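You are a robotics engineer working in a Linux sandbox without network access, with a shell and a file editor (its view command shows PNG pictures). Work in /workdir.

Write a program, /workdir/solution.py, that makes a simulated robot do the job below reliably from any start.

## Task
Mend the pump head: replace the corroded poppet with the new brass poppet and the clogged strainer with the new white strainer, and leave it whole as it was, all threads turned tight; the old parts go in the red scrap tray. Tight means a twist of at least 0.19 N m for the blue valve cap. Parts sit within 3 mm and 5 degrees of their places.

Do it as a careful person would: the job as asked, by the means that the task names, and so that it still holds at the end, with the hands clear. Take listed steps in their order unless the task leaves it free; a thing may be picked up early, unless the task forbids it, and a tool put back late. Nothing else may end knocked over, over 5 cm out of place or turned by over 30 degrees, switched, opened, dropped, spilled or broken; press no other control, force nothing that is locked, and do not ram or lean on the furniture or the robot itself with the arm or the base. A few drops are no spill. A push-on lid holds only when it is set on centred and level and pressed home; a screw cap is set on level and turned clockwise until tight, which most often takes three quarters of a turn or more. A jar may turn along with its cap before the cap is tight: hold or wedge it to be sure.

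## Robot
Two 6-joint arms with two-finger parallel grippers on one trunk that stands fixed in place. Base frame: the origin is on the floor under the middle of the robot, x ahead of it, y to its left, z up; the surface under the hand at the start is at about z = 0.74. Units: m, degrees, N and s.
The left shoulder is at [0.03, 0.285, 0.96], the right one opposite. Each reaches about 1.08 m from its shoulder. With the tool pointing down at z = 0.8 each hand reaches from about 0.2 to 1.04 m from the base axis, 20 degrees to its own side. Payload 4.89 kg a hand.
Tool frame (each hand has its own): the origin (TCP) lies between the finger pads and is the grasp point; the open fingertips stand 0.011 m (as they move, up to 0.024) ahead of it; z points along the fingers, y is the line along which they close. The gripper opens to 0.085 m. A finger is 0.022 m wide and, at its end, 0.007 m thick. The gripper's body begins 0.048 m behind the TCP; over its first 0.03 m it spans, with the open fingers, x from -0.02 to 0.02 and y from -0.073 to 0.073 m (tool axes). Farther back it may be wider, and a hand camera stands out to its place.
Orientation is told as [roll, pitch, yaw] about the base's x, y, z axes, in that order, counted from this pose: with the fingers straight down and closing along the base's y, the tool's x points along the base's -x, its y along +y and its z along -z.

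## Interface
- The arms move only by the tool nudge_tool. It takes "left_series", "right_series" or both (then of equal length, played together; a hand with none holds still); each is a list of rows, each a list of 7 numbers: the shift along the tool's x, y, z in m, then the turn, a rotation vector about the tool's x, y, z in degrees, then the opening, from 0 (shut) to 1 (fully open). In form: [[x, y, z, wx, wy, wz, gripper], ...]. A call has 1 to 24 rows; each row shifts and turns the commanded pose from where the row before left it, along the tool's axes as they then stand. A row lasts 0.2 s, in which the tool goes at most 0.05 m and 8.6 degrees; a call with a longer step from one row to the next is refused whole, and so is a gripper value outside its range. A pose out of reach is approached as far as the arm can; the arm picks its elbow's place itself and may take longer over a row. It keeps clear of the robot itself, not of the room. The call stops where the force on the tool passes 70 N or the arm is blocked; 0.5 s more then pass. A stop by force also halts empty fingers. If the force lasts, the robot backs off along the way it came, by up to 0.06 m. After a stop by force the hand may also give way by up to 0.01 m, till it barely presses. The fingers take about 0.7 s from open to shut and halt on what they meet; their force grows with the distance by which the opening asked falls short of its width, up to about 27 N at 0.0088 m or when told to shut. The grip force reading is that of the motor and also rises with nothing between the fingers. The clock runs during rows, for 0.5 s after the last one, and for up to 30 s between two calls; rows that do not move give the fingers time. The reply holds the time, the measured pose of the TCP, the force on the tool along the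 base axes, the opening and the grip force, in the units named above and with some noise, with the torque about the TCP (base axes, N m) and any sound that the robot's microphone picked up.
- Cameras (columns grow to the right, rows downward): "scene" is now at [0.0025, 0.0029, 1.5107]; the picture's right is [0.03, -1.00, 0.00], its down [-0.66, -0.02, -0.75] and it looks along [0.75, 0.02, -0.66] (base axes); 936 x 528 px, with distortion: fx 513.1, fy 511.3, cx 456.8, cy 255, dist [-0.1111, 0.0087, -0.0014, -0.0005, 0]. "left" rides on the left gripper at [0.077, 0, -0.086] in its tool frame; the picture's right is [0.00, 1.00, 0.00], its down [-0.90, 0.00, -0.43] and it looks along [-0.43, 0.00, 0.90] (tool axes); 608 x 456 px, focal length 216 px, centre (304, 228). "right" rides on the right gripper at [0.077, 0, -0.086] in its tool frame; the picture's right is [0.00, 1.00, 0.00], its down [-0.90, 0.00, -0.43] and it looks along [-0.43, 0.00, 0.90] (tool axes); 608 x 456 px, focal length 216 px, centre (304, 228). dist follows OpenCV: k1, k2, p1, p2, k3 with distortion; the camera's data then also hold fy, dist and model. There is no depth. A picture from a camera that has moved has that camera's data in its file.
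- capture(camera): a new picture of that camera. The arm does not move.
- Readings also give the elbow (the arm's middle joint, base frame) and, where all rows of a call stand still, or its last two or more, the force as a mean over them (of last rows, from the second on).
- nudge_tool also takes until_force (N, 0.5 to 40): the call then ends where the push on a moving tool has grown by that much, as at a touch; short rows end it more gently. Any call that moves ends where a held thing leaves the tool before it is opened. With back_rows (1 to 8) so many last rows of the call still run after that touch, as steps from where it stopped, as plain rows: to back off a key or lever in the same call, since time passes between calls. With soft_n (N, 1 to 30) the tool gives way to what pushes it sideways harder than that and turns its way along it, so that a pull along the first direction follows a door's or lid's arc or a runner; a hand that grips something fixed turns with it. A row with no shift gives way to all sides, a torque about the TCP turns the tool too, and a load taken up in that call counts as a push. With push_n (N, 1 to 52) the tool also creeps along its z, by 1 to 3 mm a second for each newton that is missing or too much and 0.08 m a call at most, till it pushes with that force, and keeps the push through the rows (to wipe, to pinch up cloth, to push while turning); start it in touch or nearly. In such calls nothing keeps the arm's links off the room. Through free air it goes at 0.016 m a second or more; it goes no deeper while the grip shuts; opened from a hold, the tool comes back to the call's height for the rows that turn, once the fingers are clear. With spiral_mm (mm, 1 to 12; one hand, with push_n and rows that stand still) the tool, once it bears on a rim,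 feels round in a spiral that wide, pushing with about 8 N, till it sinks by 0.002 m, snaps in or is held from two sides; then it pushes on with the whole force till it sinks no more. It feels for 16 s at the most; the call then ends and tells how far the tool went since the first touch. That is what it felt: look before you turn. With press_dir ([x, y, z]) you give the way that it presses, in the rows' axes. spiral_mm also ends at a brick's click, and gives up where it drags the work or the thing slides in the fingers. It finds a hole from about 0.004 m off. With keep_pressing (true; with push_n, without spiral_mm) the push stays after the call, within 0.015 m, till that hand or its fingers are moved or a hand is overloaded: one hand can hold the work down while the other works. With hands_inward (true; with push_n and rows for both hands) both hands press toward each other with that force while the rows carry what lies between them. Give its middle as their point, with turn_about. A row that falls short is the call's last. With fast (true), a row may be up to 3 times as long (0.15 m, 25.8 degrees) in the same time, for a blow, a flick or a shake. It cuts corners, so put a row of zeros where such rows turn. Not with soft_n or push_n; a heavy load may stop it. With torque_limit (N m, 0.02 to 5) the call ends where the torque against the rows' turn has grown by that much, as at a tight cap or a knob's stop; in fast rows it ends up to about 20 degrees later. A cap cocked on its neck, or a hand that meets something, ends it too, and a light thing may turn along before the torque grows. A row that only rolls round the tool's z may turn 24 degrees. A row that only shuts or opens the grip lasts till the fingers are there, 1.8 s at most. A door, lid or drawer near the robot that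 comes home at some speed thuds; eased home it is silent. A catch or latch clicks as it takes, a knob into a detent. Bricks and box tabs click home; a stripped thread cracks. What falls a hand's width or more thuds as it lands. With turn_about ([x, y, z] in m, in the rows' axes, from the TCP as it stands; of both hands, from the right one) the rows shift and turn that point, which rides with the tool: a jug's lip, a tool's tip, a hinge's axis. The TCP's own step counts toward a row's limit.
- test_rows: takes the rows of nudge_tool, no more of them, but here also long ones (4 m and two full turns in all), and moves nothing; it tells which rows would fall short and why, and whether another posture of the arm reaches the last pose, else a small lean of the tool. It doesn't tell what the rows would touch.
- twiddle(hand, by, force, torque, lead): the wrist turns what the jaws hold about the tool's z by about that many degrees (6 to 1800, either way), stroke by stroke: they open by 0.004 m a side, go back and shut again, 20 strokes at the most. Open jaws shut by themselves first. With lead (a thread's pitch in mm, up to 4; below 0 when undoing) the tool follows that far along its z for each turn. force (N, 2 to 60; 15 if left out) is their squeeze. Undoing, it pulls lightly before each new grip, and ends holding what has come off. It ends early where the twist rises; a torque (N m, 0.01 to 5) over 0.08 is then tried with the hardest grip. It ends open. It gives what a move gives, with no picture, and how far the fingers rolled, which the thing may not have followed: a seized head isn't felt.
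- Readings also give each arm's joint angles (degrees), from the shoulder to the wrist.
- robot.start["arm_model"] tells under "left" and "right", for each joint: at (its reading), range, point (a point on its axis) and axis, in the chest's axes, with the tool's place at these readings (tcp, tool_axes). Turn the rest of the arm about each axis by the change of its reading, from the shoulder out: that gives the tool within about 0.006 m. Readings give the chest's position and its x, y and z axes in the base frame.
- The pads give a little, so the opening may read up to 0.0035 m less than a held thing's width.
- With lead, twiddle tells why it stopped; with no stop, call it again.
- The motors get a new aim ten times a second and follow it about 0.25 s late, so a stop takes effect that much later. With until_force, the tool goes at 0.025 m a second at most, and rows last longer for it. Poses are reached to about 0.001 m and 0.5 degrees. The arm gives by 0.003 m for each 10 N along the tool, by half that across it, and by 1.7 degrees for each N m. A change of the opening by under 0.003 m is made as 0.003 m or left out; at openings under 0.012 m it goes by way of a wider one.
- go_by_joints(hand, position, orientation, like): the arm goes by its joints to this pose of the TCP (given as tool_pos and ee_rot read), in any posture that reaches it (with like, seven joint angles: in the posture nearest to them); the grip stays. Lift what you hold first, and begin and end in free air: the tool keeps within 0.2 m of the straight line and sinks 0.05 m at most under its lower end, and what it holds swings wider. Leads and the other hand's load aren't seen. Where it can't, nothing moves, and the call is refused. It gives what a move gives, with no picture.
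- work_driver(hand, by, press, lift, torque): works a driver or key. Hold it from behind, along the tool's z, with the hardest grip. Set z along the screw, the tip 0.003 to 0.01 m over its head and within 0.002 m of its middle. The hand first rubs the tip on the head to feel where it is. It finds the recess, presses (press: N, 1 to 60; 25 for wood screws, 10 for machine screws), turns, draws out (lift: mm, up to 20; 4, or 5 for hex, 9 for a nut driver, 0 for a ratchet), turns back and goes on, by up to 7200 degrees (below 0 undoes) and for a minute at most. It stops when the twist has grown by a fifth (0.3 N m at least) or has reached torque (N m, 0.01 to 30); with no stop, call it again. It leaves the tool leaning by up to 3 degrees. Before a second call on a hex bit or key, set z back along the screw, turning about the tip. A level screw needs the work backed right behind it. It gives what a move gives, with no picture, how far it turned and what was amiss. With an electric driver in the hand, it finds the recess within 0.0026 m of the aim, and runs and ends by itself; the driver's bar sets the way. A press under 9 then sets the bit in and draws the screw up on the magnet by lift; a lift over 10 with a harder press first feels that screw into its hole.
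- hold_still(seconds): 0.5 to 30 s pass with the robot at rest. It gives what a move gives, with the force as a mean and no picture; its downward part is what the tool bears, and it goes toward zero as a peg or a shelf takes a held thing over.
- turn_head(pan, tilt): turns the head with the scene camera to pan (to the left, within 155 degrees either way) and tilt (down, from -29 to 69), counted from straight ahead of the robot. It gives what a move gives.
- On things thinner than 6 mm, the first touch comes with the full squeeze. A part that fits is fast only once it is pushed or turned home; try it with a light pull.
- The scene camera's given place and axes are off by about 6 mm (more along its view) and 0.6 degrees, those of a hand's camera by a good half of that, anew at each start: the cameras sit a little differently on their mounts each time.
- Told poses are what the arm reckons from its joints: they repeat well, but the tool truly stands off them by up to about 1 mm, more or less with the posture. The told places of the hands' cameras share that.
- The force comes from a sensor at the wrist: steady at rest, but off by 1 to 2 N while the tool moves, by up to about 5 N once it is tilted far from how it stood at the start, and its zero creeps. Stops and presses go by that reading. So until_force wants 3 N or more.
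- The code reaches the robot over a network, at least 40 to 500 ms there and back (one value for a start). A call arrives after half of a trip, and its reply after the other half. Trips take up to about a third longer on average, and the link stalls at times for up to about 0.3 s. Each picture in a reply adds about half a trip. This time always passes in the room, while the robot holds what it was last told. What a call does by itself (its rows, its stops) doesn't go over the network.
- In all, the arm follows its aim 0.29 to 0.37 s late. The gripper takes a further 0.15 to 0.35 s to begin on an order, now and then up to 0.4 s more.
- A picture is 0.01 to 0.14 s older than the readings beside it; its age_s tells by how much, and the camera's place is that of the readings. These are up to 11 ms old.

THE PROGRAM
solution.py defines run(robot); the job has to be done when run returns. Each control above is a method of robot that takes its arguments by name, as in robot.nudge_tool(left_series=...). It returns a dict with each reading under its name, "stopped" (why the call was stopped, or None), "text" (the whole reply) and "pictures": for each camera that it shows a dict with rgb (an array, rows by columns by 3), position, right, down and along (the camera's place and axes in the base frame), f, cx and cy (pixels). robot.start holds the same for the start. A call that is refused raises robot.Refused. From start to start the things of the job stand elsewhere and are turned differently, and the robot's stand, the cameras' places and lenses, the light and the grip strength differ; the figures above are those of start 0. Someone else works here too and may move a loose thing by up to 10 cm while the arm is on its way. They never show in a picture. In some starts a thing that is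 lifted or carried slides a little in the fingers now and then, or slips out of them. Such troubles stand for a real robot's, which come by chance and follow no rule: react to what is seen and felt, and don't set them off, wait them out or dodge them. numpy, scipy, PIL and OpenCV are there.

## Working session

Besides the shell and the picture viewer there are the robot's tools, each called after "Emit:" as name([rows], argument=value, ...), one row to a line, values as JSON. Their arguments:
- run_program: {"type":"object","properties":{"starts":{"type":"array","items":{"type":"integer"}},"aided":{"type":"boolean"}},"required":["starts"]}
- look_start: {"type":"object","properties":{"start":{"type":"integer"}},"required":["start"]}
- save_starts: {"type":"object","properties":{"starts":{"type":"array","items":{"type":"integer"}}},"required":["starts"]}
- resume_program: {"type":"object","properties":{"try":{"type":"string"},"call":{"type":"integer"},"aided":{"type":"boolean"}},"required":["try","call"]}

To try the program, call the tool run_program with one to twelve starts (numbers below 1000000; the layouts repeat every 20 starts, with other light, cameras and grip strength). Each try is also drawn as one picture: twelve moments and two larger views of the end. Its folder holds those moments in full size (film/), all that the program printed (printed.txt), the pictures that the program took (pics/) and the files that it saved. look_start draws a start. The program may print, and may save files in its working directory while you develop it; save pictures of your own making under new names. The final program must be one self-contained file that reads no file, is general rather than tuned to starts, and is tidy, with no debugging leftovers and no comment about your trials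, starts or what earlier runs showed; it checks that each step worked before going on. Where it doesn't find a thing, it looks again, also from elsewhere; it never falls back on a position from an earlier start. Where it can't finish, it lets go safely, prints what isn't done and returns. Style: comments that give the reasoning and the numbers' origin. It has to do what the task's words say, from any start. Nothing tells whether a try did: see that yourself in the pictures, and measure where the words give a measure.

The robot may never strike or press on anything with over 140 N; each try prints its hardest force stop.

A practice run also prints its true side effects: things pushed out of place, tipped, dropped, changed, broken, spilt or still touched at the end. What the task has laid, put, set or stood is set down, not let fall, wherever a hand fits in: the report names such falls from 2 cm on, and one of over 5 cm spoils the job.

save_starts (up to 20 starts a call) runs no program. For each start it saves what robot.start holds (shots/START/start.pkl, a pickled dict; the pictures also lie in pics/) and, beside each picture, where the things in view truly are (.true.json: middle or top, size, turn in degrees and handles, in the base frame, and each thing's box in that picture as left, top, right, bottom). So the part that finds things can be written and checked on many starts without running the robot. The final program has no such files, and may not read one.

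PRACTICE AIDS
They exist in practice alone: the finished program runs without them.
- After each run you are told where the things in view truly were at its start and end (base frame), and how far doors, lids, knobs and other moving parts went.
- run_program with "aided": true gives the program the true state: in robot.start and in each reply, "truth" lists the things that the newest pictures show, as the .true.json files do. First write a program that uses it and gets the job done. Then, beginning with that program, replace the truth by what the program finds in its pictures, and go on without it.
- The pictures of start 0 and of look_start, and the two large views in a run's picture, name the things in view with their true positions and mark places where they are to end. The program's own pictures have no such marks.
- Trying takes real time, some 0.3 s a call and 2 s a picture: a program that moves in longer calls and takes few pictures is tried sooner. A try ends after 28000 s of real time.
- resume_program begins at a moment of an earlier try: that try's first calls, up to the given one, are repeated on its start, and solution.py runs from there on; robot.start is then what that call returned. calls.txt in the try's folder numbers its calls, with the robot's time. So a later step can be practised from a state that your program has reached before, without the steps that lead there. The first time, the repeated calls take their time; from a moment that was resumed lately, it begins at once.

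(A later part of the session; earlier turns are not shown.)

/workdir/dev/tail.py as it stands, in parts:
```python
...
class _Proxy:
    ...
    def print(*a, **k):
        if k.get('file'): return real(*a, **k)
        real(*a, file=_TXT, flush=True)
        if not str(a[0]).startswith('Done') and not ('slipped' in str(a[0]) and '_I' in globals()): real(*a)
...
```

```bash
cd /workdir; sed -n 830,1224p dev/sol.py
```

```text
        middle = foot + axis * (span / 2 if span == part.height else np.mean(part.cylinders[-1][1:]))
        lowest = part.pose[2] + 0.001 - tip_reach(span) * rot[2, 2] + 0.011 * abs(rot[2, 0])
        return middle + rot[:, 2] * max(lowest - middle[2], 0.005) / rot[2, 2]

    @staticmethod
    def righting(axis):
        """How to turn up a held part with this axis (tool frame): (lean, quarter turns still lacking).

        Near the bench the camera limits the lean to 26 one way and the gripper's body to 78 the
        other, so one grip turns a part by a quarter at most.  The lean is None if it can't help.
        """
        for lacking in (0, 1):
            lean = wrap(np.degrees(np.arctan2(-axis[0], -axis[2])) + 90 * lacking)
            if -78 < lean < 27 and abs(axis[1]) < 0.5:
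                return lean, lacking
        return None, 2

    def best_grasp(self, part, wanted):
        """The (arm, rot) to take a part off the bench with; the wanted arm and no lean if possible."""
        blocks, axis = self.blocks(part), part.ends(part.pose)[1]
        if part.lying:
            yaws = wrap(part.pose[3] + np.arange(0, 360, 90))
            angles = grid(yaws[yaws > -150], [26, 12, 0, -12, -26])
        else:
            angles = grid(np.arange(-135, 136, 15), [0, 8, 14, 20, 26, -12, -24])
        options = []
        for arm, (yaw, lean) in itertools.product(self.arms, angles):
            rot = tool_axes(yaw, lean)
            pos = self.grip_point(part, rot)
            gap = room(arm.balls(pos, rot, clear_of(part.span(rot))), blocks)
            if gap < 0.003 or min(arm.spare(pos, rot), arm.spare(pos + UP * (HOVER + 0.01), rot)) < 0.003:
                continue
            # A cost of 100 is one more set-down on the way.
            ends_at, lacking = self.righting(axis @ rot)
            cost = 0.1 * abs(yaw - self.yaw) + abs(lean) + 1500 * max(0, 0.02 - gap) + 100 * lacking
            cost += 100 * (arm is not wanted or ends_at is None or abs(ends_at) > 1 or lacking > 0)
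            options.append((cost, arm, rot))
        if not options:
            raise Stuck(f'no hand can get at the {part.name}')
        return min(options, key=lambda option: option[0])[1:]

    def take_from_bench(self, part, wanted):
        """The arm that now holds the part; None if the part was not as it was thought to be."""
        arm, rot = self.best_grasp(part, wanted)
        self.travel(arm, self.grip_point(part, rot) + UP * HOVER, rot, clear_of(part.span(rot)))
        noted = part.pose
        if not self.spot(part, arm.look(), noted):
            part.place = None
            return None
        if apart(part.pose, noted) > 0.012 or part.ends(part.pose)[1] @ part.ends(noted)[1] < 0.97:
            return None     # too far from the place, or over 14 degrees from the way, that was planned for
        if part.doubtful and not part.lying and rot[2, 2] < -0.999:
            self.feel_ends(part, arm, rot)
            return None
        pos = self.grip_point(part, rot)
        arm.go([(pos + UP * (HOVER - 0.015), rot)])
        arm.settle(pos + UP * (HOVER - 0.015))
        taken = (arm.go([(pos, rot)], 0.008, until_force=6)
                 and self.close_on(part, arm, part.span(rot), *part.ends(part.pose)))
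        if not taken:
            part.place, part.fell = None, True      # it may have been misjudged, or knocked over
        arm.rise(pos[2] + HOVER - arm.pos[2])
        return arm if taken else None

    def feel_ends(self, part, arm, rot):
        """Find out which end of a hollow part is up: the shut fingers sink into the open one."""
        upside_down = self.feel_top(arm, part.pose[:3] + UP * part.height, rot) is None
        if upside_down != (part.pose[4] > 90):
            part.pose = part.swapped(part.pose)
        part.doubtful = False

    @staticmethod
    def close_on(part, arm, span, foot, axis):
        """Grip the part at full force, which takes 9 mm less than its span.  False if it's missed."""
        arm.grip(span - 0.009 if span > 0.02 else 0)
        if abs(arm.read('opening') - span) > 0.003:
            arm.grip(clear_of(span))
            return False
        # The pads have centred it between them, and squared it with them.
        middle = (foot + axis * part.height / 2 - arm.measured()[0]) @ arm.rot * [1, 0, 1]
        arm.load_axis = unit(axis @ arm.rot * ([0, 1, 0] if span == part.height else [1, 0, 1]))
        arm.load, arm.load_foot, arm.load_span = part, middle - arm.load_axis * part.height / 2, span
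        part.place = 'hand'
        return True

    def over_pump(self, height, gap, yaw=0.0):
        """Bring the open fingers down round the pump's axis, the TCP to this height."""
        arm = self.main
        above = np.array([*self.well[:2], self.stack_top() + 0.038])
        self.travel(arm, above, tool_axes(yaw), gap)
        arm.settle(above)
        return arm.rise(height - above[2], 0.008, until_force=6)

    def take_from_pump(self, part):
        """The arm that now holds the part; None if the part is not in its seat, or not yet free."""
        arm, foot = self.main, self.well + UP * part.seat
        if not (self.over_pump(foot[2] + part.hold, clear_of(part.width))
                and self.close_on(part, arm, part.width, foot, UP)):
            arm.rise(0.04)
            part.lose(self.well)
            return None
        if self.lift_out():
            return arm
        self.release(arm)
        part.place = 'pump'
        if part is not self.cap:
            raise Stuck(f'the {part.name} does not come out of the pump')
        self.unscrew(1)
        return None

    def lift_out(self):
        """Draw the held part clear of the pump with a light pull.  False if it is fast."""
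        arm = self.main
        foot = arm.pos + arm.rot @ arm.load_foot
        return arm.rise(self.stack_top() + SLIDE - foot[2], 0.005, until_force=2 * TOUCH)

    # ------------------------------------------------------------ putting down

    def best_landing(self, arm, points, angles, cost):
        """The (pos, rot) that puts the load on one of the points most cheaply; None if none can.

        cost takes the point and the room round the load, and may give None to rule it out.
        """
        blocks, options = self.blocks(), []
        for yaw, lean in angles:
            rot = tool_axes(yaw, lean)
            hanging = arm.load_points(np.zeros(3), rot)[:, :3]
            under = np.array([*hanging[:, :2].mean(0), hanging[:, 2].min()])
            for point in points:
                pos = point - under
                if min(arm.spare(pos + shift, rot) for shift in (0, UP * HOVER, -0.03 * rot[:, 2])) < 0.005:
                    continue
                price = cost(point, room(arm.load_points(pos, rot), blocks))
                gap = -1 if price is None else room(arm.balls(pos, rot, clear_of(arm.load_span)), blocks)
                if gap > 0.004:
                    options.append((price + 0.0005 * abs(yaw) + 5 * max(0, 0.015 - gap), pos, rot))
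        return min(options, key=lambda option: option[0])[1:] if options else None

    def bench_landing(self, arm, next_arm, toward):
        """A free place near the pump, where next_arm can take the load upright from above."""
        lean = self.righting(arm.load_axis)[0]
        if lean is None:    # it stays as it is, but with its top toward the robot, for the next grip
            lean = yaw_lean(arm.rot)[1]
            top = tool_axes(0, lean) @ arm.load_axis - [0.01, 0, 0]
            yaw = wrap(180 - np.degrees(np.arctan2(top[1], top[0])))
            angles = [(yaw if yaw > -150 else 179, lean)]
        else:
            angles = [(yaw, lean) for yaw in ((0,) if lean > -30 else (-60, -30, 30, 60))]

        def cost(point, free):
            if free < 0.04 or next_arm.spare(point + UP * 0.12, tool_axes()) < 0.01:
                return None
            return apart(point, toward) - 2 * min(free, 0.07) + 0.5 * max(0, self.well[0] - 0.1 - point[0])

        # No nearer than 0.08 m to the bench's front edge.
        points = grid(self.well[0] + np.arange(-0.17, 0.05, 0.02), self.well[1] + np.arange(-0.4, 0.41, 0.02), [BENCH])
        landing = self.best_landing(arm, points, angles, cost)
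        if landing is None:
            raise Stuck(f'there is no room to put the {arm.load.name} down')
        return landing

    def tray_landing(self, arm):
        """The roomiest place on the tray's floor, 4 mm above the bench."""
        points = Fixture.placed(grid([-0.015, 0, 0.015], np.arange(-0.045, 0.046, 0.015), [TRAY_FLOOR]), self.tray.pose[None])[0]
        ends = Fixture.placed(grid([0], [-0.035, 0.035], [0]), self.tray.pose[None])[0]
        angles = [(self.tray.pose[3] + turn, yaw_lean(arm.rot)[1]) for turn in (0, -90, 90)]
        return self.best_landing(arm, points, angles, lambda point, free:
                                 None if free < 0.008 else apart(ends, point).min() - min(free, 0.02))

    def set_down(self, arm, choose):
        """Put the load down where choose says, and look how it stands.  False if there is no place."""
        part = arm.load
        for _ in range(5):
            landing = choose()
            if landing is None:
                return False
            pos, rot = landing
            self.travel(arm, pos + UP * HOVER, rot)
            if self.anything_moved(arm):
                continue
            if arm.go([(pos + UP * SLIDE, rot)], 0.01, until_force=TOUCH):
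                break
            self.unseen.append((*pos[:2], 0, 0, 0, 0.05, BENCH + 0.05))
            arm.rise(0.03)
        else:
            raise Stuck(f'something is in the way wherever the {part.name} is to go')
        self.unseen = []
        if arm.feel_down(pos[2] - 0.012) is None:
            raise Stuck(f'nothing bears the {part.name} where the bench should be')
        part.lose(arm.pos + arm.rot @ (arm.load_foot + arm.load_axis * part.height / 2), arm.rot @ arm.load_axis)
        self.release(arm)
        if yaw_lean(arm.rot)[1] > -30:      # leant farther, the camera looks past it
            self.spot(part, arm.look(), part.pose)
        return True

    def anything_moved(self, arm):
        """Look again at the things near the hand that its camera can see."""
        view, moved = arm.look(), False
        for thing in [self.tray] + [part for part in self.parts if part.place == 'bench']:
            noted = thing.pose
            if apart(noted, arm.pos) < 0.2 and view.shows(noted[None, :3] + UP * 0.04, self.blocks(thing))[0]:
                moved |= self.spot(thing, view, noted) and apart(thing.pose, noted) > 0.01
        return moved

    @staticmethod
    def release(arm):
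        """Open, and draw the fingers back along themselves until they are above any part."""
        arm.load = None
        arm.grip(clear_of(arm.load_span))
        back = -0.03 * arm.rot[:, 2] if abs(yaw_lean(arm.rot)[1]) > 30 else 0
        arm.go([(arm.pos + back, arm.rot), (arm.pos + back + UP * 0.05, arm.rot)], 0.02)

    def insert(self, aside):
        """Lower the held part into its seat.  False, with the part lifted out, if it won't go home.

        It is not let go before it is home: on the rim of the seat, 6 mm higher, it would topple.
        A cap that has slid in the fingers is home early; that shows, as the thread holds it.
        """
        arm, rot = self.main, tool_axes()
        part = arm.load
        home = self.well + UP * part.seat - rot @ arm.load_foot
        above = home + [aside, 0, self.stack_top() + SLIDE + 0.002 - self.well[2] - part.seat]
        self.travel(arm, above, rot)
        arm.settle(above)
        height = arm.feel_down(home[2] - 0.008)
        if height is not None and 0.0015 < height - home[2] < 0.012:
            arm.send(np.zeros((3, 6)), spiral_mm=4, push_n=8)
            height = arm.pos[2]
        if (height is None or height - home[2] > 0.003) and self.lift_out():
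            return False
        self.release(arm)
        part.place = 'pump'
        return True

    # ------------------------------------------------------------ steps

    def carry(self, part, goal):
        """Bring a part to the 'bench', the 'tray' or the 'pump', by way of the bench if need be.

        Setting it down and taking it anew serves to pass it to the other arm, to stand it up, and
        to get it square in the fingers again after it has slid.
        """
        misses = itertools.cycle((0, 0.002, -0.002))    # the camera is least sure of its x
        for _ in range(24):
            if part.place is None:
                self.search(part)
            if part.place == goal and (goal != 'pump' or self.seated(part)):
                return
            if part.place is None:
                continue
            toward = self.tray.pose if goal == 'tray' else self.well
            last = self.main
            if goal == 'tray':
                last = max(self.arms, key=lambda arm: arm.spare(toward[:3], tool_axes()))
            try:
                arm = self.take_from_pump(part) if part.place == 'pump' else self.take_from_bench(part, last)
                if arm is None:
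                    continue
                upright = arm.load_axis[2] < -0.999
                if goal == 'pump' and arm is last and upright and self.insert(next(misses)):
                    continue
                if goal == 'tray' and self.set_down(arm, lambda: self.tray_landing(arm)):
                    continue
                self.set_down(arm, lambda: self.bench_landing(arm, last, toward))
            except Slipped:
                self.note_slip(part)
        raise Stuck(f'the {part.name} could not be brought to the {goal}')

    def note_slip(self, part):
        print(f'The {part.name} slipped out of the fingers.')
        arm = next(arm for arm in self.arms if arm.load)
        arm.load = None
        part.lose(arm.pos)
        part.fell, part.doubtful = True, part.hollow
        self.robot.hold_still(seconds=3)        # till it has stopped rolling
        arm.rise(0.03)

    def seated(self, part):
        """Feel whether the part's top is where it belongs, to 1.5 mm: half of what is allowed."""
        error = self.feel_pump(part.seat + part.height)
        return error is not None and abs(error) < 0.0015

    def stroke(self, start, end, **options):
        """Grip the cap at one yaw, turn it to another and open again.  False if it was stopped."""
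        arm = self.main
        arm.roll_to(start)
        arm.settle(self.well + UP * (WELL - 0.01))
        arm.grip(0)
        if abs(arm.read('opening') - self.cap.width) > 0.004:
            raise Stuck('the cap is not between the fingers')
        whole = arm.roll_to(end, PITCH, 12, **options)
        arm.grip(clear_of(self.cap.width))
        return whole

    def unscrew(self, first=4):
        """Turn the cap back until it stands loose on the neck, three pitches above tight."""
        for strokes in (first, 2, 2):       # four strokes are a little over three turns
            if not self.over_pump(self.well[2] + WELL - 0.01, clear_of(self.cap.width)):
                break
            for _ in range(strokes):
                self.stroke(*STROKE, torque_limit=1.5)
            self.main.rise(0.04)
            if self.seated(self.cap):
                return
        raise Stuck('the cap does not unscrew')

    def screw(self):
        """Run the loose cap down and tighten it.  False if it doesn't end tight and as low as it was."""
        arm = self.main
        if not self.over_pump(self.well[2] + WELL - 0.01, clear_of(self.cap.width)):
            return False
        # It runs with under 0.1 N m.  The thread may take up to a turn to catch.
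        tight = False
        if not all(self.stroke(*STROKE[::-1], torque_limit=0.12) for _ in range(6)):
            # The twist then grows by some 0.02 N m a degree: go on in small steps, from a new grip.
            arm.roll_to(30)
            arm.settle(self.well + UP * (WELL - 0.01))
            zero = arm.read('torque')[2]
            arm.grip(0)
            twists = []
            for yaw in np.arange(28.5, -45, -1.5):
                arm.roll_to(yaw)
                twists.append(arm.read('torque')[2] - zero)
                tight = min(twists[-2:]) > TIGHT - 0.04 and twists[-1] > TIGHT
                if tight or twists[-1] > 2 * TIGHT:
                    break
            arm.grip(clear_of(self.cap.width))
        arm.rise(0.04)
        error = self.feel_pump(WELL)
        return tight and error is not None and abs(error) < 0.0012

    def close_pump(self):
        for _ in range(3):
            self.carry(self.cap, 'pump')
            if self.screw():
                return
            self.unscrew()
            self.carry(self.cap, 'bench')
        raise Stuck('the cap does not screw down tight')

    def survey(self):
        self.find_cameras()
        self.find_pump()
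        # Nothing is taken apart before all that is needed has been seen from close by.
        for thing in (self.tray, self.new_poppet, self.new_strainer):
            self.search(thing)

    def open_pump(self):
        self.unscrew()
        self.carry(self.cap, 'bench')

    def check_scrap(self):
        self.search(self.tray)
        for part in (self.old_strainer, self.old_poppet):
            self.search(part)
            self.carry(part, 'tray')

    def steps(self):
        return [('find the pump and the parts', self.survey),
                ('take off the cap', self.open_pump),
                ('scrap the clogged strainer', lambda: self.carry(self.old_strainer, 'tray')),
                ('take out the spring', lambda: self.carry(self.spring, 'bench')),
                ('scrap the corroded poppet', lambda: self.carry(self.old_poppet, 'tray')),
                ('fit the brass poppet', lambda: self.carry(self.new_poppet, 'pump')),
                ('refit the spring', lambda: self.carry(self.spring, 'pump')),
                ('fit the white strainer', lambda: self.carry(self.new_strainer, 'pump')),
                ('screw the cap tight', self.close_pump),
                ('see that the old parts are in the tray', self.check_scrap)]

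    def withdraw(self):
        """Leave the hands empty and clear; what one still holds is lowered until it is borne."""
        for arm in self.arms:
            if arm.load:
                arm.feel_down(BENCH + 0.02)
                self.release(arm)
            elif arm.pos[2] < 0.95:
                arm.grip(max(arm.gap, arm.read('opening') + 0.01))
                arm.rise(0.04)
        for arm in self.arms:
            self.park(arm)


def run(robot):
    job = Job(robot)
    steps = job.steps()
    try:
        while steps:
            steps[0][1]()
            print(f'Done: {steps.pop(0)[0]}.')
    except (Stuck, robot.Refused) as trouble:
        print(f'Stopped: {trouble}.  Not done: {"; ".join(name for name, _ in steps)}.')
    try:
        job.withdraw()
    except (Stuck, Slipped, robot.Refused) as trouble:
        print(f'The hands could not be drawn back: {trouble}.')
```

```bash
cd /workdir; cat dev/lg.sh dev/mk.sh dev/tail.py dev/ed.py; cat runs/020_start54/printed.txt; python dev/st.py 020_start54 | head -60
```

```text
#!/bin/sh
# compact log view: lg.sh run from to
sed -n "${2:-1},${3:-9999}p" /workdir/runs/$1/log.txt | sed -e 's/\["stopped in row \([0-9]*\) ([a-z]* hand): the force on the tool changed.*/TOUCH r\1/' -e "s/{'until_force': \([0-9.]*\)}/uf\1/" -e 's/\[go<cross<travel</[T</' -e 's/\[picture<look</[/' | cut -c1-${W:-200}
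#!/bin/sh
cd /workdir/dev; cat sol.py tail.py $1 > ../solution.py; python -m py_compile ../solution.py && echo ok


# ================= development logging (not part of the program) =================
import pickle as _pk, sys as _sys, time as _time, traceback as _tb
np.set_printoptions(precision=4, suppress=True, linewidth=250)
_LOG = []; _TXT = None; _ST = dict(n=0, truth={}, job=None)
def _say(*a):
    print(*a, file=_TXT, flush=True)
def _where():
    f = _sys._getframe(2); names = []
    while f:
        n = f.f_code.co_name
        if not n.startswith(('_', '<')) and n not in ('send', 'play', 'run', 'call', 'main'): names.append(n)
        f = f.f_back
    return '<'.join(names[:5])
class _Proxy:
    def __init__(s, robot): s._r = robot; s.start = robot.start; s.Refused = robot.Refused
    def __getattr__(s, name):
        fn = getattr(s._r, name)
        def call(**kw):
            w = _where()
            r = fn(**kw); _ST['n'] += 1
            for t in r.get('truth') or []:
                if 'centre' in t: _ST['truth'][t['name']] = t
            if name == 'capture':
                wt = _ST.get('watch')
                for t in (r.get('truth') or []) if wt else []:
                    if t['name'] == _NAMES.get(wt[0], wt[0]) and 'centre' in t:
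                        _say('FELL', wt[0], 'from', np.round(wt[1], 3), 'to', np.round(np.array(t['centre']) - _ST['job'].well * [1, 1, 0] - [0, 0, BENCH], 3), 'tilt', t['tilt']); _ST['watch'] = None
                cam = kw['camera']; p = dict(r['pictures'][cam]); p['rgb'] = cv2.imencode('.png', p['rgb'][:, :, ::-1])[1].tobytes()
                arm = [a for a in _ST['job'].arms if a.name == cam]
                pose = arm[0].measured() if arm else None
                _LOG.append(dict(kind='shot', n=_ST['n'], cam=cam, tag=w, pic=p, truth=r.get('truth'), pose=pose, opening=arm[0].read('opening') if arm else None, mount=arm[0].camera if arm else None))
                _say(f"{_ST['n']} {r.get('t', 0):.1f} SHOT#{sum(e['kind']=='shot' for e in _LOG)-1} {cam} [{w}]")
            else:
                h = 'left' if 'left_series' in kw else 'right'
                ex = [l[:130] for l in r['text'].split('\n') if not l.startswith(('left_', 'right_', 'chest', 'head', 't:')) and 'joints allow' not in l]
                opt = {k: v for k, v in kw.items() if not k.endswith('series')}
                rows = len(kw.get(h + '_series', []))
                _LOG.append(dict(kind='move', n=_ST['n'], hand=h, kw=kw, tag=w, reply={k: v for k, v in r.items() if k not in ('pictures', 'truth')}))
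                _say(f"{_ST['n']} {r['t']:.1f} {h[0] if rows else name} x{rows} {r[h+'_tool_pos']} {r[h+'_ee_rot']} F{r[h+'_contact_force']} Tz {r[h+'_torque'][2]} op {r[h+'_opening']} {opt or ''} [{w}] {ex or ''}")
            return r
        return call
_NAMES = {'valve cap': 'blue valve cap', 'spring': 'valve spring'}
_find = Thing.find
def _logged_find(self, view, *a, **k):
    t0 = _time.process_time(); out = _find(self, view, *a, **k)
    t = _ST['truth'].get(_NAMES.get(self.name, self.name)); err = ''
    if t and out[1] is not None and isinstance(self, Part):
        foot, axis = self.ends(out[1]); err = f"err {np.round(((foot + axis * self.height / 2)[:2] - t['centre'][:2]) * 1000, 1)} tilt {t['tilt']}"
    _say(f"     find {self.name} {out[0]:.2f} {out[1]} {err} cpu {_time.process_time()-t0:.1f}")
    return out
Thing.find = _logged_find
_init = Job.__init__
def _logged_init(self, robot): _init(self, robot); _ST['job'] = self
Job.__init__ = _logged_init
_run = run
def run(robot):
    global _TXT, print
    _TXT = open('log.txt', 'w'); real = print
    def print(*a, **k):
        if k.get('file'): return real(*a, **k)
        real(*a, file=_TXT, flush=True)
        if not str(a[0]).startswith('Done') and not ('slipped' in str(a[0]) and '_I' in globals()): real(*a)
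    try:
        (_experiment if '_experiment' in globals() else _run)(_Proxy(robot))
    except Exception:
        print(_tb.format_exc()[-700:])
    finally:
        _pk.dump(_LOG, open('log.pkl', 'wb'))
        print('calls', _ST['n'], 'cpu', round(_time.process_time()))
class Ed:
    def __init__(s,f='/workdir/dev/sol.py'): s.f=f; s.s=open(f).read()
    def rep(s,a,b):
        assert s.s.count(a)==1,(s.s.count(a),a)
        s.s=s.s.replace(a,b)
    def all(s,a,b):
        assert s.s.count(a)>=1,a
        s.s=s.s.replace(a,b)
    def between(s,a,b,new):
        assert s.s.count(a)==1,(s.s.count(a),a)
        i=s.s.index(a); j=s.s.index(b,i); s.s=s.s[:i]+new+s.s[j:]
    def save(s): open(s.f,'w').write(s.s)
The valve cap slipped out of the fingers.
Stopped: the valve cap could not be brought to the bench.  Not done: take off the cap; scrap the clogged strainer; take out the spring; scrap the corroded poppet; fit the brass poppet; refit the spring; fit the white strainer; screw the cap tight; see that the old parts are in the tray.
calls 597 cpu 40
020_start54 f0.9287 v v v |find
   f0.9347 76Gr(0.84,-0.00,0.898 y0 l-0)57 <<The valve cap slipped>> !!79r(0.84,-0.00,0.981 y0 l0) as the arm can: row 3 (row 3: joint 3 at its end (1 is at the shoulder); short by 0.011'] v v v v v v v v v v v v !!109r(0.84,-0.00,0.987 y-0 l0) as the arm can: row 1 (row 1: joint 3 at its end (1 is at the shoulder); short by 0.005'] f0.9348 116Gr(0.84,-0.00,0.898 y0 l-0)57 f0.9345 141Gr(0.84,-0.00,0.898 y0 l-0)57 f0.9347 161Gr(0.84,-0.00,0.897 y-0 l-0)57 f0.9346 186Gr(0.84,-0.00,0.898 y0 l-0)57 f0.9347 208Gr(0.84,-0.00,0.898 y-0 l-0)57 f0.9347 228Gr(0.84,-0.00,0.898 y0 l-0)57 f0.9348 250Gr(0.84,-0.00,0.898 y-0 l-0)57 f0.9346 271Gr(0.84,-0.00,0.898 y0 l-0)57 f0.9349 293Gr(0.84,-0.00,0.898 y-0 l-0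)57 f0.9348 313Gr(0.84,-0.00,0.898 y0 l0)57 f0.9348 332Gr(0.84,-0.00,0.897 y-0 l-0)57 f0.9348 352Gr(0.84,-0.00,0.898 y0 l-0)57 f0.9349 376Gr(0.84,-0.00,0.898 y-0 l-0)57 f0.9347 396Gr(0.84,-0.00,0.898 y0 l0)57 f0.9349 418Gr(0.84,-0.00,0.898 y0 l-0)57 f0.9348 439Gr(0.84,-0.00,0.897 y-0 l0)57 f0.9347 459Gr(0.84,-0.00,0.898 y0 l-0)57 f0.9346 479Gr(0.84,-0.00,0.898 y-0 l-0)57 f0.9347 498Gr(0.84,-0.00,0.898 y0 l0)57 f0.9346 520Gr(0.84,-0.00,0.898 y0 l-0)57 f0.9348 539Gr(0.84,-0.00,0.898 y0 l-0)57 f0.9349 559Gr(0.84,-0.00,0.898 y0 l-0)57 f0.9346 578Gr(0.84,-0.00,0.898 y0 l0)57 f0.9347 <<Stopped: the valve cap could not be brought to the bench. Not done: take off the cap; scrap the>> <<calls 597 cpu 40>>
```

```bash
cd /workdir; W=220 sh dev/lg.sh 020_start54 66 100; echo ...; grep -n "^11[0-9] \|^12[0-9] \|^13[0-9] \|^14[0-3] " runs/020_start54/log.txt | cut -c1-230 | sed -e 's/\["stopped in row \([0-9]*\) ([a-z]* hand): the force on the tool changed.*/TOUCH r\1/'
```

```text
53 116.9 r x2 [0.8401, -0.0005, 0.8966] [-0.1, -0.1, 150.3] F[-0.4, -1.2, -3.5] Tz -0.04 op 0.0579 {'torque_limit': 1.5} [roll_to<stroke<unscrew<open_pump] 
54 118.3 r x1 [0.84, -0.0003, 0.8976] [-0.1, -0.1, 150.2] F[-0.1, -0.4, -0.6] Tz 0.0 op 0.0819  [grip<stroke<unscrew<open_pump] 
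55 122.1 r x15 [0.8399, -0.0004, 0.897] [-0.1, -0.1, -139.6] F[-0.2, -0.2, -0.9] Tz 0.01 op 0.0819  [roll_to<stroke<unscrew<open_pump] 
56 123.3 r x2 [0.8398, -0.0001, 0.895] [-0.1, -0.1, -139.5] F[-0.7, -0.1, -0.3] Tz 0.0 op 0.0819  [go<settle<stroke<unscrew<open_pump] 
57 125.3 r x1 [0.8399, -0.0003, 0.8953] [0.0, -0.1, -139.5] F[-0.6, -0.5, -0.1] Tz 0.0 op 0.0579  [grip<stroke<unscrew<open_pump] 
58 130.9 r x24 [0.84, -0.0005, 0.8968] [0.0, -0.1, 138.9] F[-1.0, -1.1, -2.8] Tz -0.05 op 0.0579 {'torque_limit': 1.5} [roll_to<stroke<unscrew<open_pump] 
59 132.1 r x2 [0.84, -0.0006, 0.8969] [0.0, -0.1, 150.2] F[-0.9, -1.0, -3.0] Tz -0.05 op 0.0579 {'torque_limit': 1.5} [roll_to<stroke<unscrew<open_pump] 
60 133.6 r x1 [0.8399, -0.0004, 0.8978] [0.0, -0.1, 150.2] F[-0.3, 0.1, -0.8] Tz 0.0 op 0.0819  [grip<stroke<unscrew<open_pump] 
61 137.4 r x15 [0.8398, -0.0004, 0.8975] [0.1, 0.0, -139.7] F[-0.5, 0.1, -0.8] Tz 0.01 op 0.0819  [roll_to<stroke<unscrew<open_pump] 
62 138.6 r x2 [0.8399, -0.0004, 0.8943] [0.1, 0.0, -139.6] F[-1.1, -0.6, -0.4] Tz 0.01 op 0.0819  [go<settle<stroke<unscrew<open_pump] 
63 140.8 r x1 [0.84, -0.0005, 0.8945] [0.1, 0.0, -139.6] F[-0.9, -0.3, -0.5] Tz 0.03 op 0.0579  [grip<stroke<unscrew<open_pump] 
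64 146.4 r x24 [0.8404, -0.0002, 0.8962] [0.2, 0.0, 138.9] F[0.0, 0.1, -1.3] Tz 0.01 op 0.0579 {'torque_limit': 1.5} [roll_to<stroke<unscrew<open_pump] 
65 147.6 r x2 [0.8404, -0.0002, 0.8966] [0.2, 0.0, 150.5] F[-0.3, -0.9, -1.3] Tz 0.01 op 0.0579 {'torque_limit': 1.5} [roll_to<stroke<unscrew<open_pump] 
66 149.1 r x1 [0.8404, -0.0002, 0.8966] [0.2, 0.0, 150.5] F[-0.3, -1.0, -1.0] Tz 0.01 op 0.0819  [grip<stroke<unscrew<open_pump] 
67 150.7 r x4 [0.8401, -0.0002, 0.937] [0.0, 0.1, 150.5] F[0.0, -0.9, -1.2] Tz -0.01 op 0.0819  [go<rise<unscrew<open_pump] 
68 156.3 r x24 [0.8403, -0.0007, 0.9519] [-0.1, 0.0, 0.4] F[-0.2, -0.2, -0.5] Tz -0.01 op 0.0  [T<feel_top<feel_pump] 
69 157.3 r x1 [0.8403, -0.0007, 0.952] [-0.1, 0.0, 0.4] F[-0.2, -0.1, -0.7] Tz -0.02 op 0.0  [grip<feel_top<feel_pump<seated<unscrew] 
70 158.5 r x2 [0.8402, -0.0008, 0.9511] [-0.1, 0.0, 0.4] F[-0.8, -0.1, -1.0] Tz 0.01 op 0.0  [go<settle<feel_top<feel_pump<seated] 
71 160.9 r x10 [0.84, -0.0009, 0.9347] [-0.1, 0.0, 0.4] F[-0.9, 0.2, 0.8] Tz 0.02 op 0.0 uf4.0 [go<rise<feel_down<feel_top<feel_pump] TOUCH r9
72 162.2 r x3 [0.8397, -0.0007, 0.9506] [-0.1, 0.0, 0.4] F[0.0, -0.2, -0.5] Tz -0.02 op 0.0  [go<rise<feel_top<feel_pump<seated] 
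73 164.2 r x2 [0.84, 0.0002, 0.949] [-0.1, 0.0, -0.1] F[-0.5, -0.5, -0.7] Tz 0.02 op 0.0813  [T<over_pump<take_from_pump] 
74 165.4 r x2 [0.8399, -0.0008, 0.9491] [-0.1, 0.0, 0.0] F[-0.2, -0.6, -0.7] Tz 0.01 op 0.0813  [go<settle<over_pump<take_from_pump<carry] 
75 168.4 r x8 [0.8407, -0.0008, 0.8977] [-0.1, 0.0, 0.0] F[-0.6, -0.7, -0.4] Tz 0.01 op 0.0813 uf6 [go<rise<over_pump<take_from_pump<carry] 
76 170.6 r x1 [0.8402, -0.0008, 0.8976] [-0.1, 0.0, 0.0] F[-0.7, -0.7, -0.1] Tz 0.01 op 0.0567  [grip<close_on<take_from_pump<carry<open_pump] 
77 173.8 r x14 [0.8405, -0.0002, 0.9617] [0.0, -0.1, 0.0] F[-0.2, -0.3, -0.4] Tz -0.01 op 0.0465 uf8.0 [go<rise<lift_out<take_from_pump<carry] ['stopped in row 13 (right hand): the held thing left the tool; the commanded
The valve cap slipped out of the fingers.
78 177.4 hold_still x0 [0.8405, -0.0002, 0.9618] [0.0, -0.1, 0.0] F[-0.3, -0.8, -0.7] Tz -0.01 op 0.0492 {'seconds': 3} [note_slip<carry<open_pump] 
79 178.8 r x4 [0.8392, -0.0008, 0.9813] [0.0, -0.3, 0.0] F[0.2, -0.4, -0.2] Tz 0.0 op 0.0492  [go<rise<note_slip<carry<open_pump] ['right hand out of reach, approached as far as the arm can: row 3 (row 3: joint 3 at its 
80 181.6 r x7 [0.8318, -0.0051, 0.982] [0.0, -0.1, 29.8] F[-0.4, 0.0, -1.2] Tz 0.02 op 0.0852  [T<view_over<search] 
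81 0.0 SHOT#14 right [view_over<search<carry]
     find valve cap 0.14 [ 0.9568 -0.0168  0.74    0.      0.    ] err [116.8 -16.8] tilt 0 cpu 0.2
     find valve cap 0.14 [  0.9608  -0.0167   0.74   -19.3002 180.    ] err [120.8 -16.7] tilt 0 cpu 0.6
82 184.9 r x7 [0.8318, -0.0053, 0.9708] [0.1, 0.0, 70.0] F[-0.3, -0.4, -0.1] Tz 0.02 op 0.0852  [T<view_over<views] 
83 0.0 SHOT#15 right [view_over<views<search]
     find valve cap 0.11 [ 0.7621 -0.0765  0.74    0.      0.    ] err [-77.9 -76.5] tilt 0 cpu 0.2
...
150:110 260.5 r x2 [0.8387, -0.0007, 0.9857] [0.2, -0.4, -0.3] F[0.2, -0.4, -0.3] Tz 0.01 op 0.0  [go<settle<feel_top<feel_pump<seated] 
151:111 261.8 r x2 [0.8395, -0.0011, 0.9855] [0.2, -0.6, -0.3] F[0.3, -0.1, -0.1] Tz 0.0 op 0.0  [go<settle<feel_top<feel_pump<seated] 
152:112 266.4 r x21 [0.842, -0.0001, 0.9348] [0.2, -0.4, -0.3] F[0.0, -0.5, 1.2] Tz 0.03 op 0.0 {'until_force': 4.0} [go<rise<feel_down<feel_top<feel_pump] TOUCH r20
153:113 268.3 r x5 [0.8402, -0.0011, 0.9849] [0.3, -0.6, -0.3] F[-0.3, -0.1, -1.0] Tz -0.02 op 0.0  [go<rise<feel_top<feel_pump<seated] 
154:114 269.7 r x3 [0.8399, -0.0005, 0.9486] [-0.1, 0.0, 0.2] F[0.2, -0.7, -0.6] Tz 0.0 op 0.0825  [go<cross<travel<over_pump<take_from_pump] 
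155:115 272.7 r x8 [0.8405, -0.0007, 0.8973] [-0.1, 0.0, 0.2] F[-0.3, 0.2, -0.3] Tz 0.01 op 0.0825 {'until_force': 6} [go<rise<over_pump<take_from_pump<carry] 
156:116 274.3 r x1 [0.8405, -0.0005, 0.8976] [0.0, 0.0, 0.2] F[-0.2, 1.2, -0.2] Tz 0.01 op 0.0567  [grip<close_on<take_from_pump<carry<open_pump] 
157:117 275.5 r x14 [0.8406, -0.0004, 0.8975] [-0.1, 0.0, 0.2] F[-1.5, -1.8, -0.1] Tz -0.01 op 0.0567 {'until_force': 8.0} [go<rise<lift_out<take_from_pump<carry] TOUCH r3
158:118 277.0 r x1 [0.8406, -0.0004, 0.8976] [-0.1, 0.0, 0.2] F[-1.2, -0.8, -0.3] Tz 0.01 op 0.0825  [grip<release<take_from_pump<carry<open_pump] 
159:119 278.8 r x5 [0.8409, -0.0001, 0.9484] [-0.1, 0.0, 0.2] F[-0.3, -0.1, -0.5] Tz -0.02 op 0.0825  [go<release<take_from_pump<carry<open_pump] 
160:120 280.0 r x2 [0.8397, -0.0002, 0.9491] [-0.1, 0.0, 0.2] F[-0.1, 0.4, -0.5] Tz 0.0 op 0.0825  [go<cross<travel<over_pump<unscrew] 
161:121 281.2 r x2 [0.8407, -0.0003, 0.9493] [-0.1, 0.0, 0.2] F[-0.5, 0.4, -0.3] Tz -0.01 op 0.0825  [go<settle<over_pump<unscrew<take_from_pump] 
162:122 282.4 r x2 [0.8409, -0.0003, 0.9483] [-0.1, 0.0, 0.2] F[-0.3, 0.1, -0.5] Tz 0.0 op 0.0825  [go<settle<over_pump<unscrew<take_from_pump] 
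163:123 283.5 r x2 [0.8409, -0.0003, 0.9483] [-0.1, 0.0, 0.2] F[-0.3, 0.2, -0.3] Tz 0.0 op 0.0825  [go<settle<over_pump<unscrew<take_from_pump] 
164:124 286.7 r x8 [0.8399, -0.0003, 0.8942] [-0.1, 0.0, 0.2] F[0.1, 0.0, -0.6] Tz 0.02 op 0.0825 {'until_force': 6} [go<rise<over_pump<unscrew<take_from_pump] 
165:125 289.1 r x8 [0.8397, -0.0005, 0.8949] [-0.2, -0.1, -140.2] F[-0.6, -0.7, -0.5] Tz 0.0 op 0.0825  [roll_to<stroke<unscrew<take_from_pump<carry] 
166:126 290.2 r x2 [0.8407, -0.0005, 0.894] [-0.2, -0.1, -140.1] F[-0.2, -0.2, -0.2] Tz 0.0 op 0.0825  [go<settle<stroke<unscrew<take_from_pump] 
167:127 291.4 r x2 [0.8407, -0.0005, 0.895] [-0.2, -0.1, -140.1] F[-0.2, -0.1, -0.1] Tz 0.0 op 0.0825  [go<settle<stroke<unscrew<take_from_pump] 
168:128 293.5 r x1 [0.8406, -0.0002, 0.8952] [-0.3, -0.1, -140.1] F[-0.1, -0.3, 0.2] Tz -0.01 op 0.0576  [grip<stroke<unscrew<take_from_pump<carry] 
169:129 301.8 r x24 [0.8402, -0.0004, 0.8975] [0.1, -0.2, 137.3] F[-3.5, -0.8, -0.7] Tz -0.75 op 0.0567 {'torque_limit': 1.5} [roll_to<stroke<unscrew<take_from_pump<carry] 
170:130 303.0 r x2 [0.8407, -0.0008, 0.8976] [0.1, -0.2, 149.2] F[-2.3, -2.9, 0.1] Tz -0.59 op 0.0579 {'torque_limit': 1.5} [roll_to<stroke<unscrew<take_from_pump<carry] 
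171:131 304.6 r x1 [0.841, 0.0002, 0.8979] [0.0, -0.2, 150.0] F[-0.8, -0.3, -1.0] Tz -0.01 op 0.0819  [grip<stroke<unscrew<take_from_pump<carry] 
172:132 306.1 r x4 [0.8408, -0.0003, 0.9376] [0.0, -0.2, 149.9] F[-0.5, 0.0, -0.5] Tz 0.0 op 0.0819  [go<rise<unscrew<take_from_pump<carry] 
173:133 311.8 r x24 [0.841, -0.0004, 0.9526] [0.2, 0.1, 0.0] F[-0.5, -0.8, -1.0] Tz -0.01 op 0.0  [go<cross<travel<feel_top<feel_pump] 
174:134 312.8 r x1 [0.841, -0.0004, 0.9528] [0.2, 0.1, 0.0] F[-0.6, -0.7, -1.1] Tz -0.02 op 0.0  [grip<feel_top<feel_pump<seated<unscrew] 
175:135 313.9 r x2 [0.8399, -0.0003, 0.9509] [0.2, 0.1, 0.0] F[-0.4, -0.3, -0.6] Tz 0.0 op 0.0  [go<settle<feel_top<feel_pump<seated] 
176:136 316.3 r x10 [0.8396, -0.0004, 0.9345] [0.2, 0.1, 0.0] F[-0.7, -0.4, 0.5] Tz 0.01 op 0.0 {'until_force': 4.0} [go<rise<feel_down<feel_top<feel_pump] TOUCH r9
177:137 317.7 r x3 [0.8402, -0.0004, 0.9505] [0.2, 0.1, 0.0] F[-0.1, -0.4, -1.0] Tz -0.03 op 0.0  [go<rise<feel_top<feel_pump<seated] 
178:138 318.8 r x2 [0.8411, -0.0003, 0.9485] [0.2, 0.1, 0.0] F[-0.3, 0.1, -0.3] Tz -0.01 op 0.0819  [go<cross<travel<over_pump<take_from_pump] 
179:139 320.0 r x2 [0.8402, -0.0001, 0.9486] [0.2, 0.1, 0.0] F[0.1, 0.3, -0.5] Tz 0.0 op 0.0819  [go<settle<over_pump<take_from_pump<carry] 
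180:140 323.0 r x8 [0.84, -0.0005, 0.8977] [0.2, 0.1, 0.0] F[-0.2, -0.1, -0.1] Tz 0.01 op 0.0819 {'until_force': 6} [go<rise<over_pump<take_from_pump<carry] 
181:141 325.3 r x1 [0.84, -0.0005, 0.8979] [0.2, 0.1, 0.0] F[-0.4, -0.1, 0.1] Tz 0.01 op 0.0573  [grip<close_on<take_from_pump<carry<open_pump] 
182:142 326.5 r x15 [0.84, -0.0005, 0.8979] [0.2, 0.2, 0.0] F[-0.9, 0.1, -0.1] Tz 0.03 op 0.0573 {'until_force': 8.0} [go<rise<lift_out<take_from_pump<carry] TOUCH r3
183:143 327.9 r x1 [0.84, -0.0005, 0.8979] [0.2, 0.2, 0.0] F[-0.1, 0.2, -0.1] Tz 0.02 op 0.0825  [grip<release<take_from_pump<carry<open_pump] 
```

```bash
cd /workdir; grep "torque_limit" runs/020_start54/log.txt | cut -c1-130 | awk 'NR>8' | head -24; python - <<'E'
import pickle,numpy as np
L=pickle.load(open('runs/020_start54/log.pkl','rb'))
for e in L:
    if e['kind']=='move' and e['n'] in (77,117,129): print(e['n'],e['reply']['text'][:900],'\n')
    if e['kind']=='shot' and e['n']>60:
        for t in e['truth'] or []:
            if t['name']=='blue valve cap': print(e['n'],{k:v for k,v in t.items() if k not in('box','boxes')})
E
ls runs/020_start54 runs/020_start54/film
```

```text
129 301.8 r x24 [0.8402, -0.0004, 0.8975] [0.1, -0.2, 137.3] F[-3.5, -0.8, -0.7] Tz -0.75 op 0.0567 {'torque_limit': 1.5} [roll_to
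130 303.0 r x2 [0.8407, -0.0008, 0.8976] [0.1, -0.2, 149.2] F[-2.3, -2.9, 0.1] Tz -0.59 op 0.0579 {'torque_limit': 1.5} [roll_to<s
149 347.1 r x24 [0.84, -0.0004, 0.8975] [0.0, 0.2, 137.3] F[-3.1, -1.5, -0.4] Tz -0.68 op 0.0567 {'torque_limit': 1.5} [roll_to<st
150 348.3 r x2 [0.8401, -0.0005, 0.8975] [0.1, 0.2, 148.7] F[-2.3, -2.2, -0.9] Tz -0.64 op 0.0579 {'torque_limit': 1.5} [roll_to<s
174 398.3 r x24 [0.8403, -0.0009, 0.8971] [-0.2, 0.1, 137.2] F[2.8, 2.0, -0.8] Tz -0.67 op 0.0567 {'torque_limit': 1.5} [roll_to<s
175 399.5 r x2 [0.8402, -0.0007, 0.8972] [-0.2, 0.2, 148.8] F[2.8, 1.7, -0.8] Tz -0.66 op 0.0579 {'torque_limit': 1.5} [roll_to<st
197 446.9 r x24 [0.8406, -0.0007, 0.8969] [0.0, 0.1, 137.2] F[-4.1, -1.1, 0.2] Tz -0.67 op 0.0567 {'torque_limit': 1.5} [roll_to<s
198 448.1 r x2 [0.8409, -0.0008, 0.897] [0.1, 0.1, 148.7] F[-1.7, -2.3, -0.4] Tz -0.58 op 0.0579 {'torque_limit': 1.5} [roll_to<st
217 491.6 r x24 [0.8406, -0.001, 0.8964] [0.0, 0.0, 137.2] F[0.8, 0.4, -0.4] Tz -0.68 op 0.0567 {'torque_limit': 1.5} [roll_to<str
218 492.7 r x2 [0.8405, -0.0008, 0.8963] [0.0, -0.1, 149.0] F[-2.8, -1.5, -0.7] Tz -0.61 op 0.0579 {'torque_limit': 1.5} [roll_to<
236 536.6 r x24 [0.8403, -0.0007, 0.8974] [-0.2, 0.1, 137.1] F[-0.6, -1.7, 0.0] Tz -0.61 op 0.0567 {'torque_limit': 1.5} [roll_to<
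237 537.7 r x2 [0.8399, -0.0003, 0.8972] [-0.1, 0.0, 148.9] F[-1.8, 0.3, -0.7] Tz -0.55 op 0.0579 {'torque_limit': 1.5} [roll_to<s
259 585.7 r x24 [0.8399, -0.0002, 0.8969] [0.0, 0.2, 137.2] F[-0.9, 0.4, -0.6] Tz -0.59 op 0.0567 {'torque_limit': 1.5} [roll_to<s
260 586.9 r x2 [0.84, -0.0004, 0.8969] [0.0, 0.2, 148.7] F[-0.7, -0.3, 0.0] Tz -0.8 op 0.0579 {'torque_limit': 1.5} [roll_to<strok
282 634.6 r x24 [0.8404, -0.0006, 0.8977] [0.0, -0.1, 137.2] F[-1.8, -1.1, 1.3] Tz -0.7 op 0.0567 {'torque_limit': 1.5} [roll_to<s
283 636.5 r x2 [0.8404, -0.0005, 0.8976] [-0.1, 0.2, 148.8] F[1.2, 0.4, -0.7] Tz -0.65 op 0.0579 {'torque_limit': 1.5} [roll_to<st
302 680.8 r x24 [0.8405, -0.0006, 0.8973] [0.1, -0.1, 137.4] F[-1.4, 0.8, -1.1] Tz -0.71 op 0.0567 {'torque_limit': 1.5} [roll_to<
303 681.9 r x2 [0.8404, -0.0005, 0.8973] [0.1, -0.1, 149.3] F[-2.9, 1.1, -1.6] Tz -0.63 op 0.0579 {'torque_limit': 1.5} [roll_to<s
321 725.3 r x24 [0.8397, -0.0001, 0.8971] [0.2, 0.2, 137.1] F[-4.1, -1.4, 0.4] Tz -0.66 op 0.0567 {'torque_limit': 1.5} [roll_to<s
322 726.5 r x2 [0.8401, -0.0005, 0.8971] [0.1, 0.3, 148.7] F[-0.1, 0.7, -0.8] Tz -0.61 op 0.0579 {'torque_limit': 1.5} [roll_to<st
340 769.1 r x24 [0.8402, -0.0006, 0.8975] [-0.1, 0.0, 137.1] F[0.2, 0.0, 0.1] Tz -0.66 op 0.0567 {'torque_limit': 1.5} [roll_to<st
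341 770.3 r x2 [0.8401, -0.0005, 0.8974] [-0.2, 0.3, 149.2] F[0.2, 0.3, -0.2] Tz -0.64 op 0.0579 {'torque_limit': 1.5} [roll_to<st
363 817.8 r x24 [0.8403, -0.0005, 0.8975] [-0.1, 0.0, 137.1] F[2.1, -0.8, -0.1] Tz -0.69 op 0.0567 {'torque_limit': 1.5} [roll_to<
364 819.0 r x2 [0.8391, 0.0002, 0.8972] [-0.1, 0.1, 148.9] F[-1.3, 0.3, 0.5] Tz -0.53 op 0.0579 {'torque_limit': 1.5} [roll_to<str
77 t: 173.8
left_tool_pos: [0.5001, 0.4201, 1.0006]
left_ee_rot: [0.0, -0.1, -0.1]
left_contact_force: [0.1, -0.3, -0.1]
left_torque: [0.07, 0.02, 0.01]
left_opening: 0.0852
left_grasp_force: 0.1
left_joint angles: [-17.8, -6.4, 0.0, 117.3, 111.0, 89.9, -17.9]
left_elbow: [0.0169, 0.399, 1.3818]
right_tool_pos: [0.8405, -0.0002, 0.9617]
right_ee_rot: [0.0, -0.1, 0.0]
right_contact_force: [-0.2, -0.3, -0.4]
right_torque: [0.04, -0.03, -0.01]
right_opening: 0.0465
right_grasp_force: 0.0
right_joint angles: [19.6, 67.2, 0.0, 11.2, 78.5, 90.1, 19.6]
right_elbow: [0.4271, -0.282, 1.1249]
right joints allow a turn about the tool's z of: [150.0, -190.0]
chest position: [-0.0, 0.0, 0.96]
chest axes: [[1.0, 0.0, 0.0001], [0.0, 1.0, 0.0], [-0.0001, 0.0, 1.0]]
head pan, tilt: [-4.7, 39.7]
stopped in row 13 (right hand): the held thing left the tool; the commanded pose is now the measured one 

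81 {'name': 'blue valve cap', 'centre': [0.84, 0.0, 0.887], 'size': [0.058, 0.058, 0.049], 'yaw': -12.0, 'tilt': 0, 'foot_top_z': [0.862, 0.911]}
83 {'name': 'blue valve cap', 'centre': [0.84, 0.0, 0.887], 'size': [0.058, 0.058, 0.049], 'yaw': -12.0, 'tilt': 0, 'foot_top_z': [0.862, 0.911]}
85 {'name': 'blue valve cap', 'centre': [0.84, 0.0, 0.887], 'size': [0.058, 0.058, 0.049], 'yaw': -12.0, 'tilt': 0, 'foot_top_z': [0.862, 0.911]}
87 {'name': 'blue valve cap', 'centre': [0.84, 0.0, 0.887], 'size': [0.058, 0.058, 0.049], 'yaw': -12.0, 'tilt': 0, 'foot_top_z': [0.862, 0.911]}
89 {'name': 'blue valve cap', 'centre': [0.84, 0.0, 0.887], 'size': [0.058, 0.058, 0.049], 'yaw': -12.0, 'tilt': 0, 'foot_top_z': [0.862, 0.911]}
91 {'name': 'blue valve cap', 'centre': [0.84, 0.0, 0.887], 'size': [0.058, 0.058, 0.049], 'yaw': -12.0, 'tilt': 0, 'foot_top_z': [0.862, 0.911]}
93 {'name': 'blue valve cap', 'centre': [0.84, 0.0, 0.887], 'size': [0.058, 0.058, 0.049], 'yaw': -12.0, 'tilt': 0, 'foot_top_z': [0.862, 0.911]}
95 {'name': 'blue valve cap', 'centre': [0.84, 0.0, 0.887], 'size': [0.058, 0.058, 0.049], 'yaw': -12.0, 'tilt': 0, 'foot_top_z': [0.862, 0.911]}
97 {'name': 'blue valve cap', 'centre': [0.84, 0.0, 0.887], 'size': [0.058, 0.058, 0.049], 'yaw': -12.0, 'tilt': 0, 'foot_top_z': [0.862, 0.911]}
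100 {'name': 'blue valve cap', 'centre': [0.84, 0.0, 0.887], 'size': [0.058, 0.058, 0.049], 'yaw': -12.0, 'tilt': 0, 'foot_top_z': [0.862, 0.911]}
102 {'name': 'blue valve cap', 'centre': [0.84, 0.0, 0.887], 'size': [0.058, 0.058, 0.049], 'yaw': -12.0, 'tilt': 0, 'foot_top_z': [0.862, 0.911]}
104 {'name': 'blue valve cap', 'centre': [0.84, 0.0, 0.887], 'size': [0.058, 0.058, 0.049], 'yaw': -12.0, 'tilt': 0, 'foot_top_z': [0.862, 0.911]}
106 {'name': 'blue valve cap', 'centre': [0.84, 0.0, 0.887], 'size': [0.058, 0.058, 0.049], 'yaw': -12.0, 'tilt': 0, 'foot_top_z': [0.862, 0.911]}
117 t: 275.5
left_tool_pos: [0.4987, 0.4212, 1.0003]
left_ee_rot: [0.0, -0.1, -0.1]
left_contact_force: [1.0, 0.2, -0.3]
left_torque: [-0.01, 0.15, 0.02]
left_opening: 0.0852
left_grasp_force: 0.0
left_joint angles: [-18.0, -6.6, 0.0, 117.5, 111.0, 89.9, -18.1]
left_elbow: [0.0161, 0.3981, 1.3819]
right_tool_pos: [0.8406, -0.0004, 0.8975]
right_ee_rot: [-0.1, 0.0, 0.2]
right_contact_force: [-1.5, -1.8, -0.1]
right_torque: [0.13, -0.11, -0.01]
right_opening: 0.0567
right_grasp_force: 26.9
right_joint angles: [19.6, 64.7, 0.0, 25.6, 90.2, 90.1, 19.4]
right_elbow: [0.4201, -0.2852, 1.1421]
right joints allow a turn about the tool's z of: [150.0, -190.0]
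chest position: [-0.0, 0.0, 0.96]
chest axes: [[1.0, 0.0, 0.0001], [0.0, 1.0, 0.0], [-0.0001, 0.0, 1.0]]
head pan, tilt: [-4.7, 39.7]
stopped in row 3 (right hand): the force on the tool changed by as much as was asked; the commanded pose now li 

129 t: 301.8
left_tool_pos: [0.4987, 0.4211, 1.0004]
left_ee_rot: [0.0, -0.1, -0.1]
left_contact_force: [0.5, -0.1, -0.2]
left_torque: [0.02, 0.08, 0.01]
left_opening: 0.0852
left_grasp_force: 0.2
left_joint angles: [-18.0, -6.6, 0.0, 117.5, 111.0, 89.9, -18.1]
left_elbow: [0.0161, 0.3981, 1.3819]
right_tool_pos: [0.8402, -0.0004, 0.8975]
right_ee_rot: [0.1, -0.2, 137.3]
right_contact_force: [-3.5, -0.8, -0.7]
right_torque: [0.03, -0.01, -0.75]
right_opening: 0.0567
right_grasp_force: 31.1
right_joint angles: [19.5, 64.7, 0.0, 25.5, 90.0, 89.9, -117.8]
right_elbow: [0.4199, -0.2851, 1.1411]
right joints allow a turn about the tool's z of: [290.0, -50.0]
chest position: [-0.0, 0.0, 0.96]
chest axes: [[1.0, 0.0, 0.0001], [0.0, 1.0, 0.0], [-0.0001, 0.0, 1.0]]
head pan, tilt: [-4.7, 39.7] 

runs/020_start54:
calls.txt
film
film.png
log.pkl
log.txt
pics
printed.txt
solution.py

runs/020_start54/film:
00_0s.png
01_53s.png
02_89s.png
03_146s.png
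04_204s.png
05_323s.png
06_457s.png
07_670s.png
08_785s.png
09_971s.png
10_1143s.png
11_1345s.png
```

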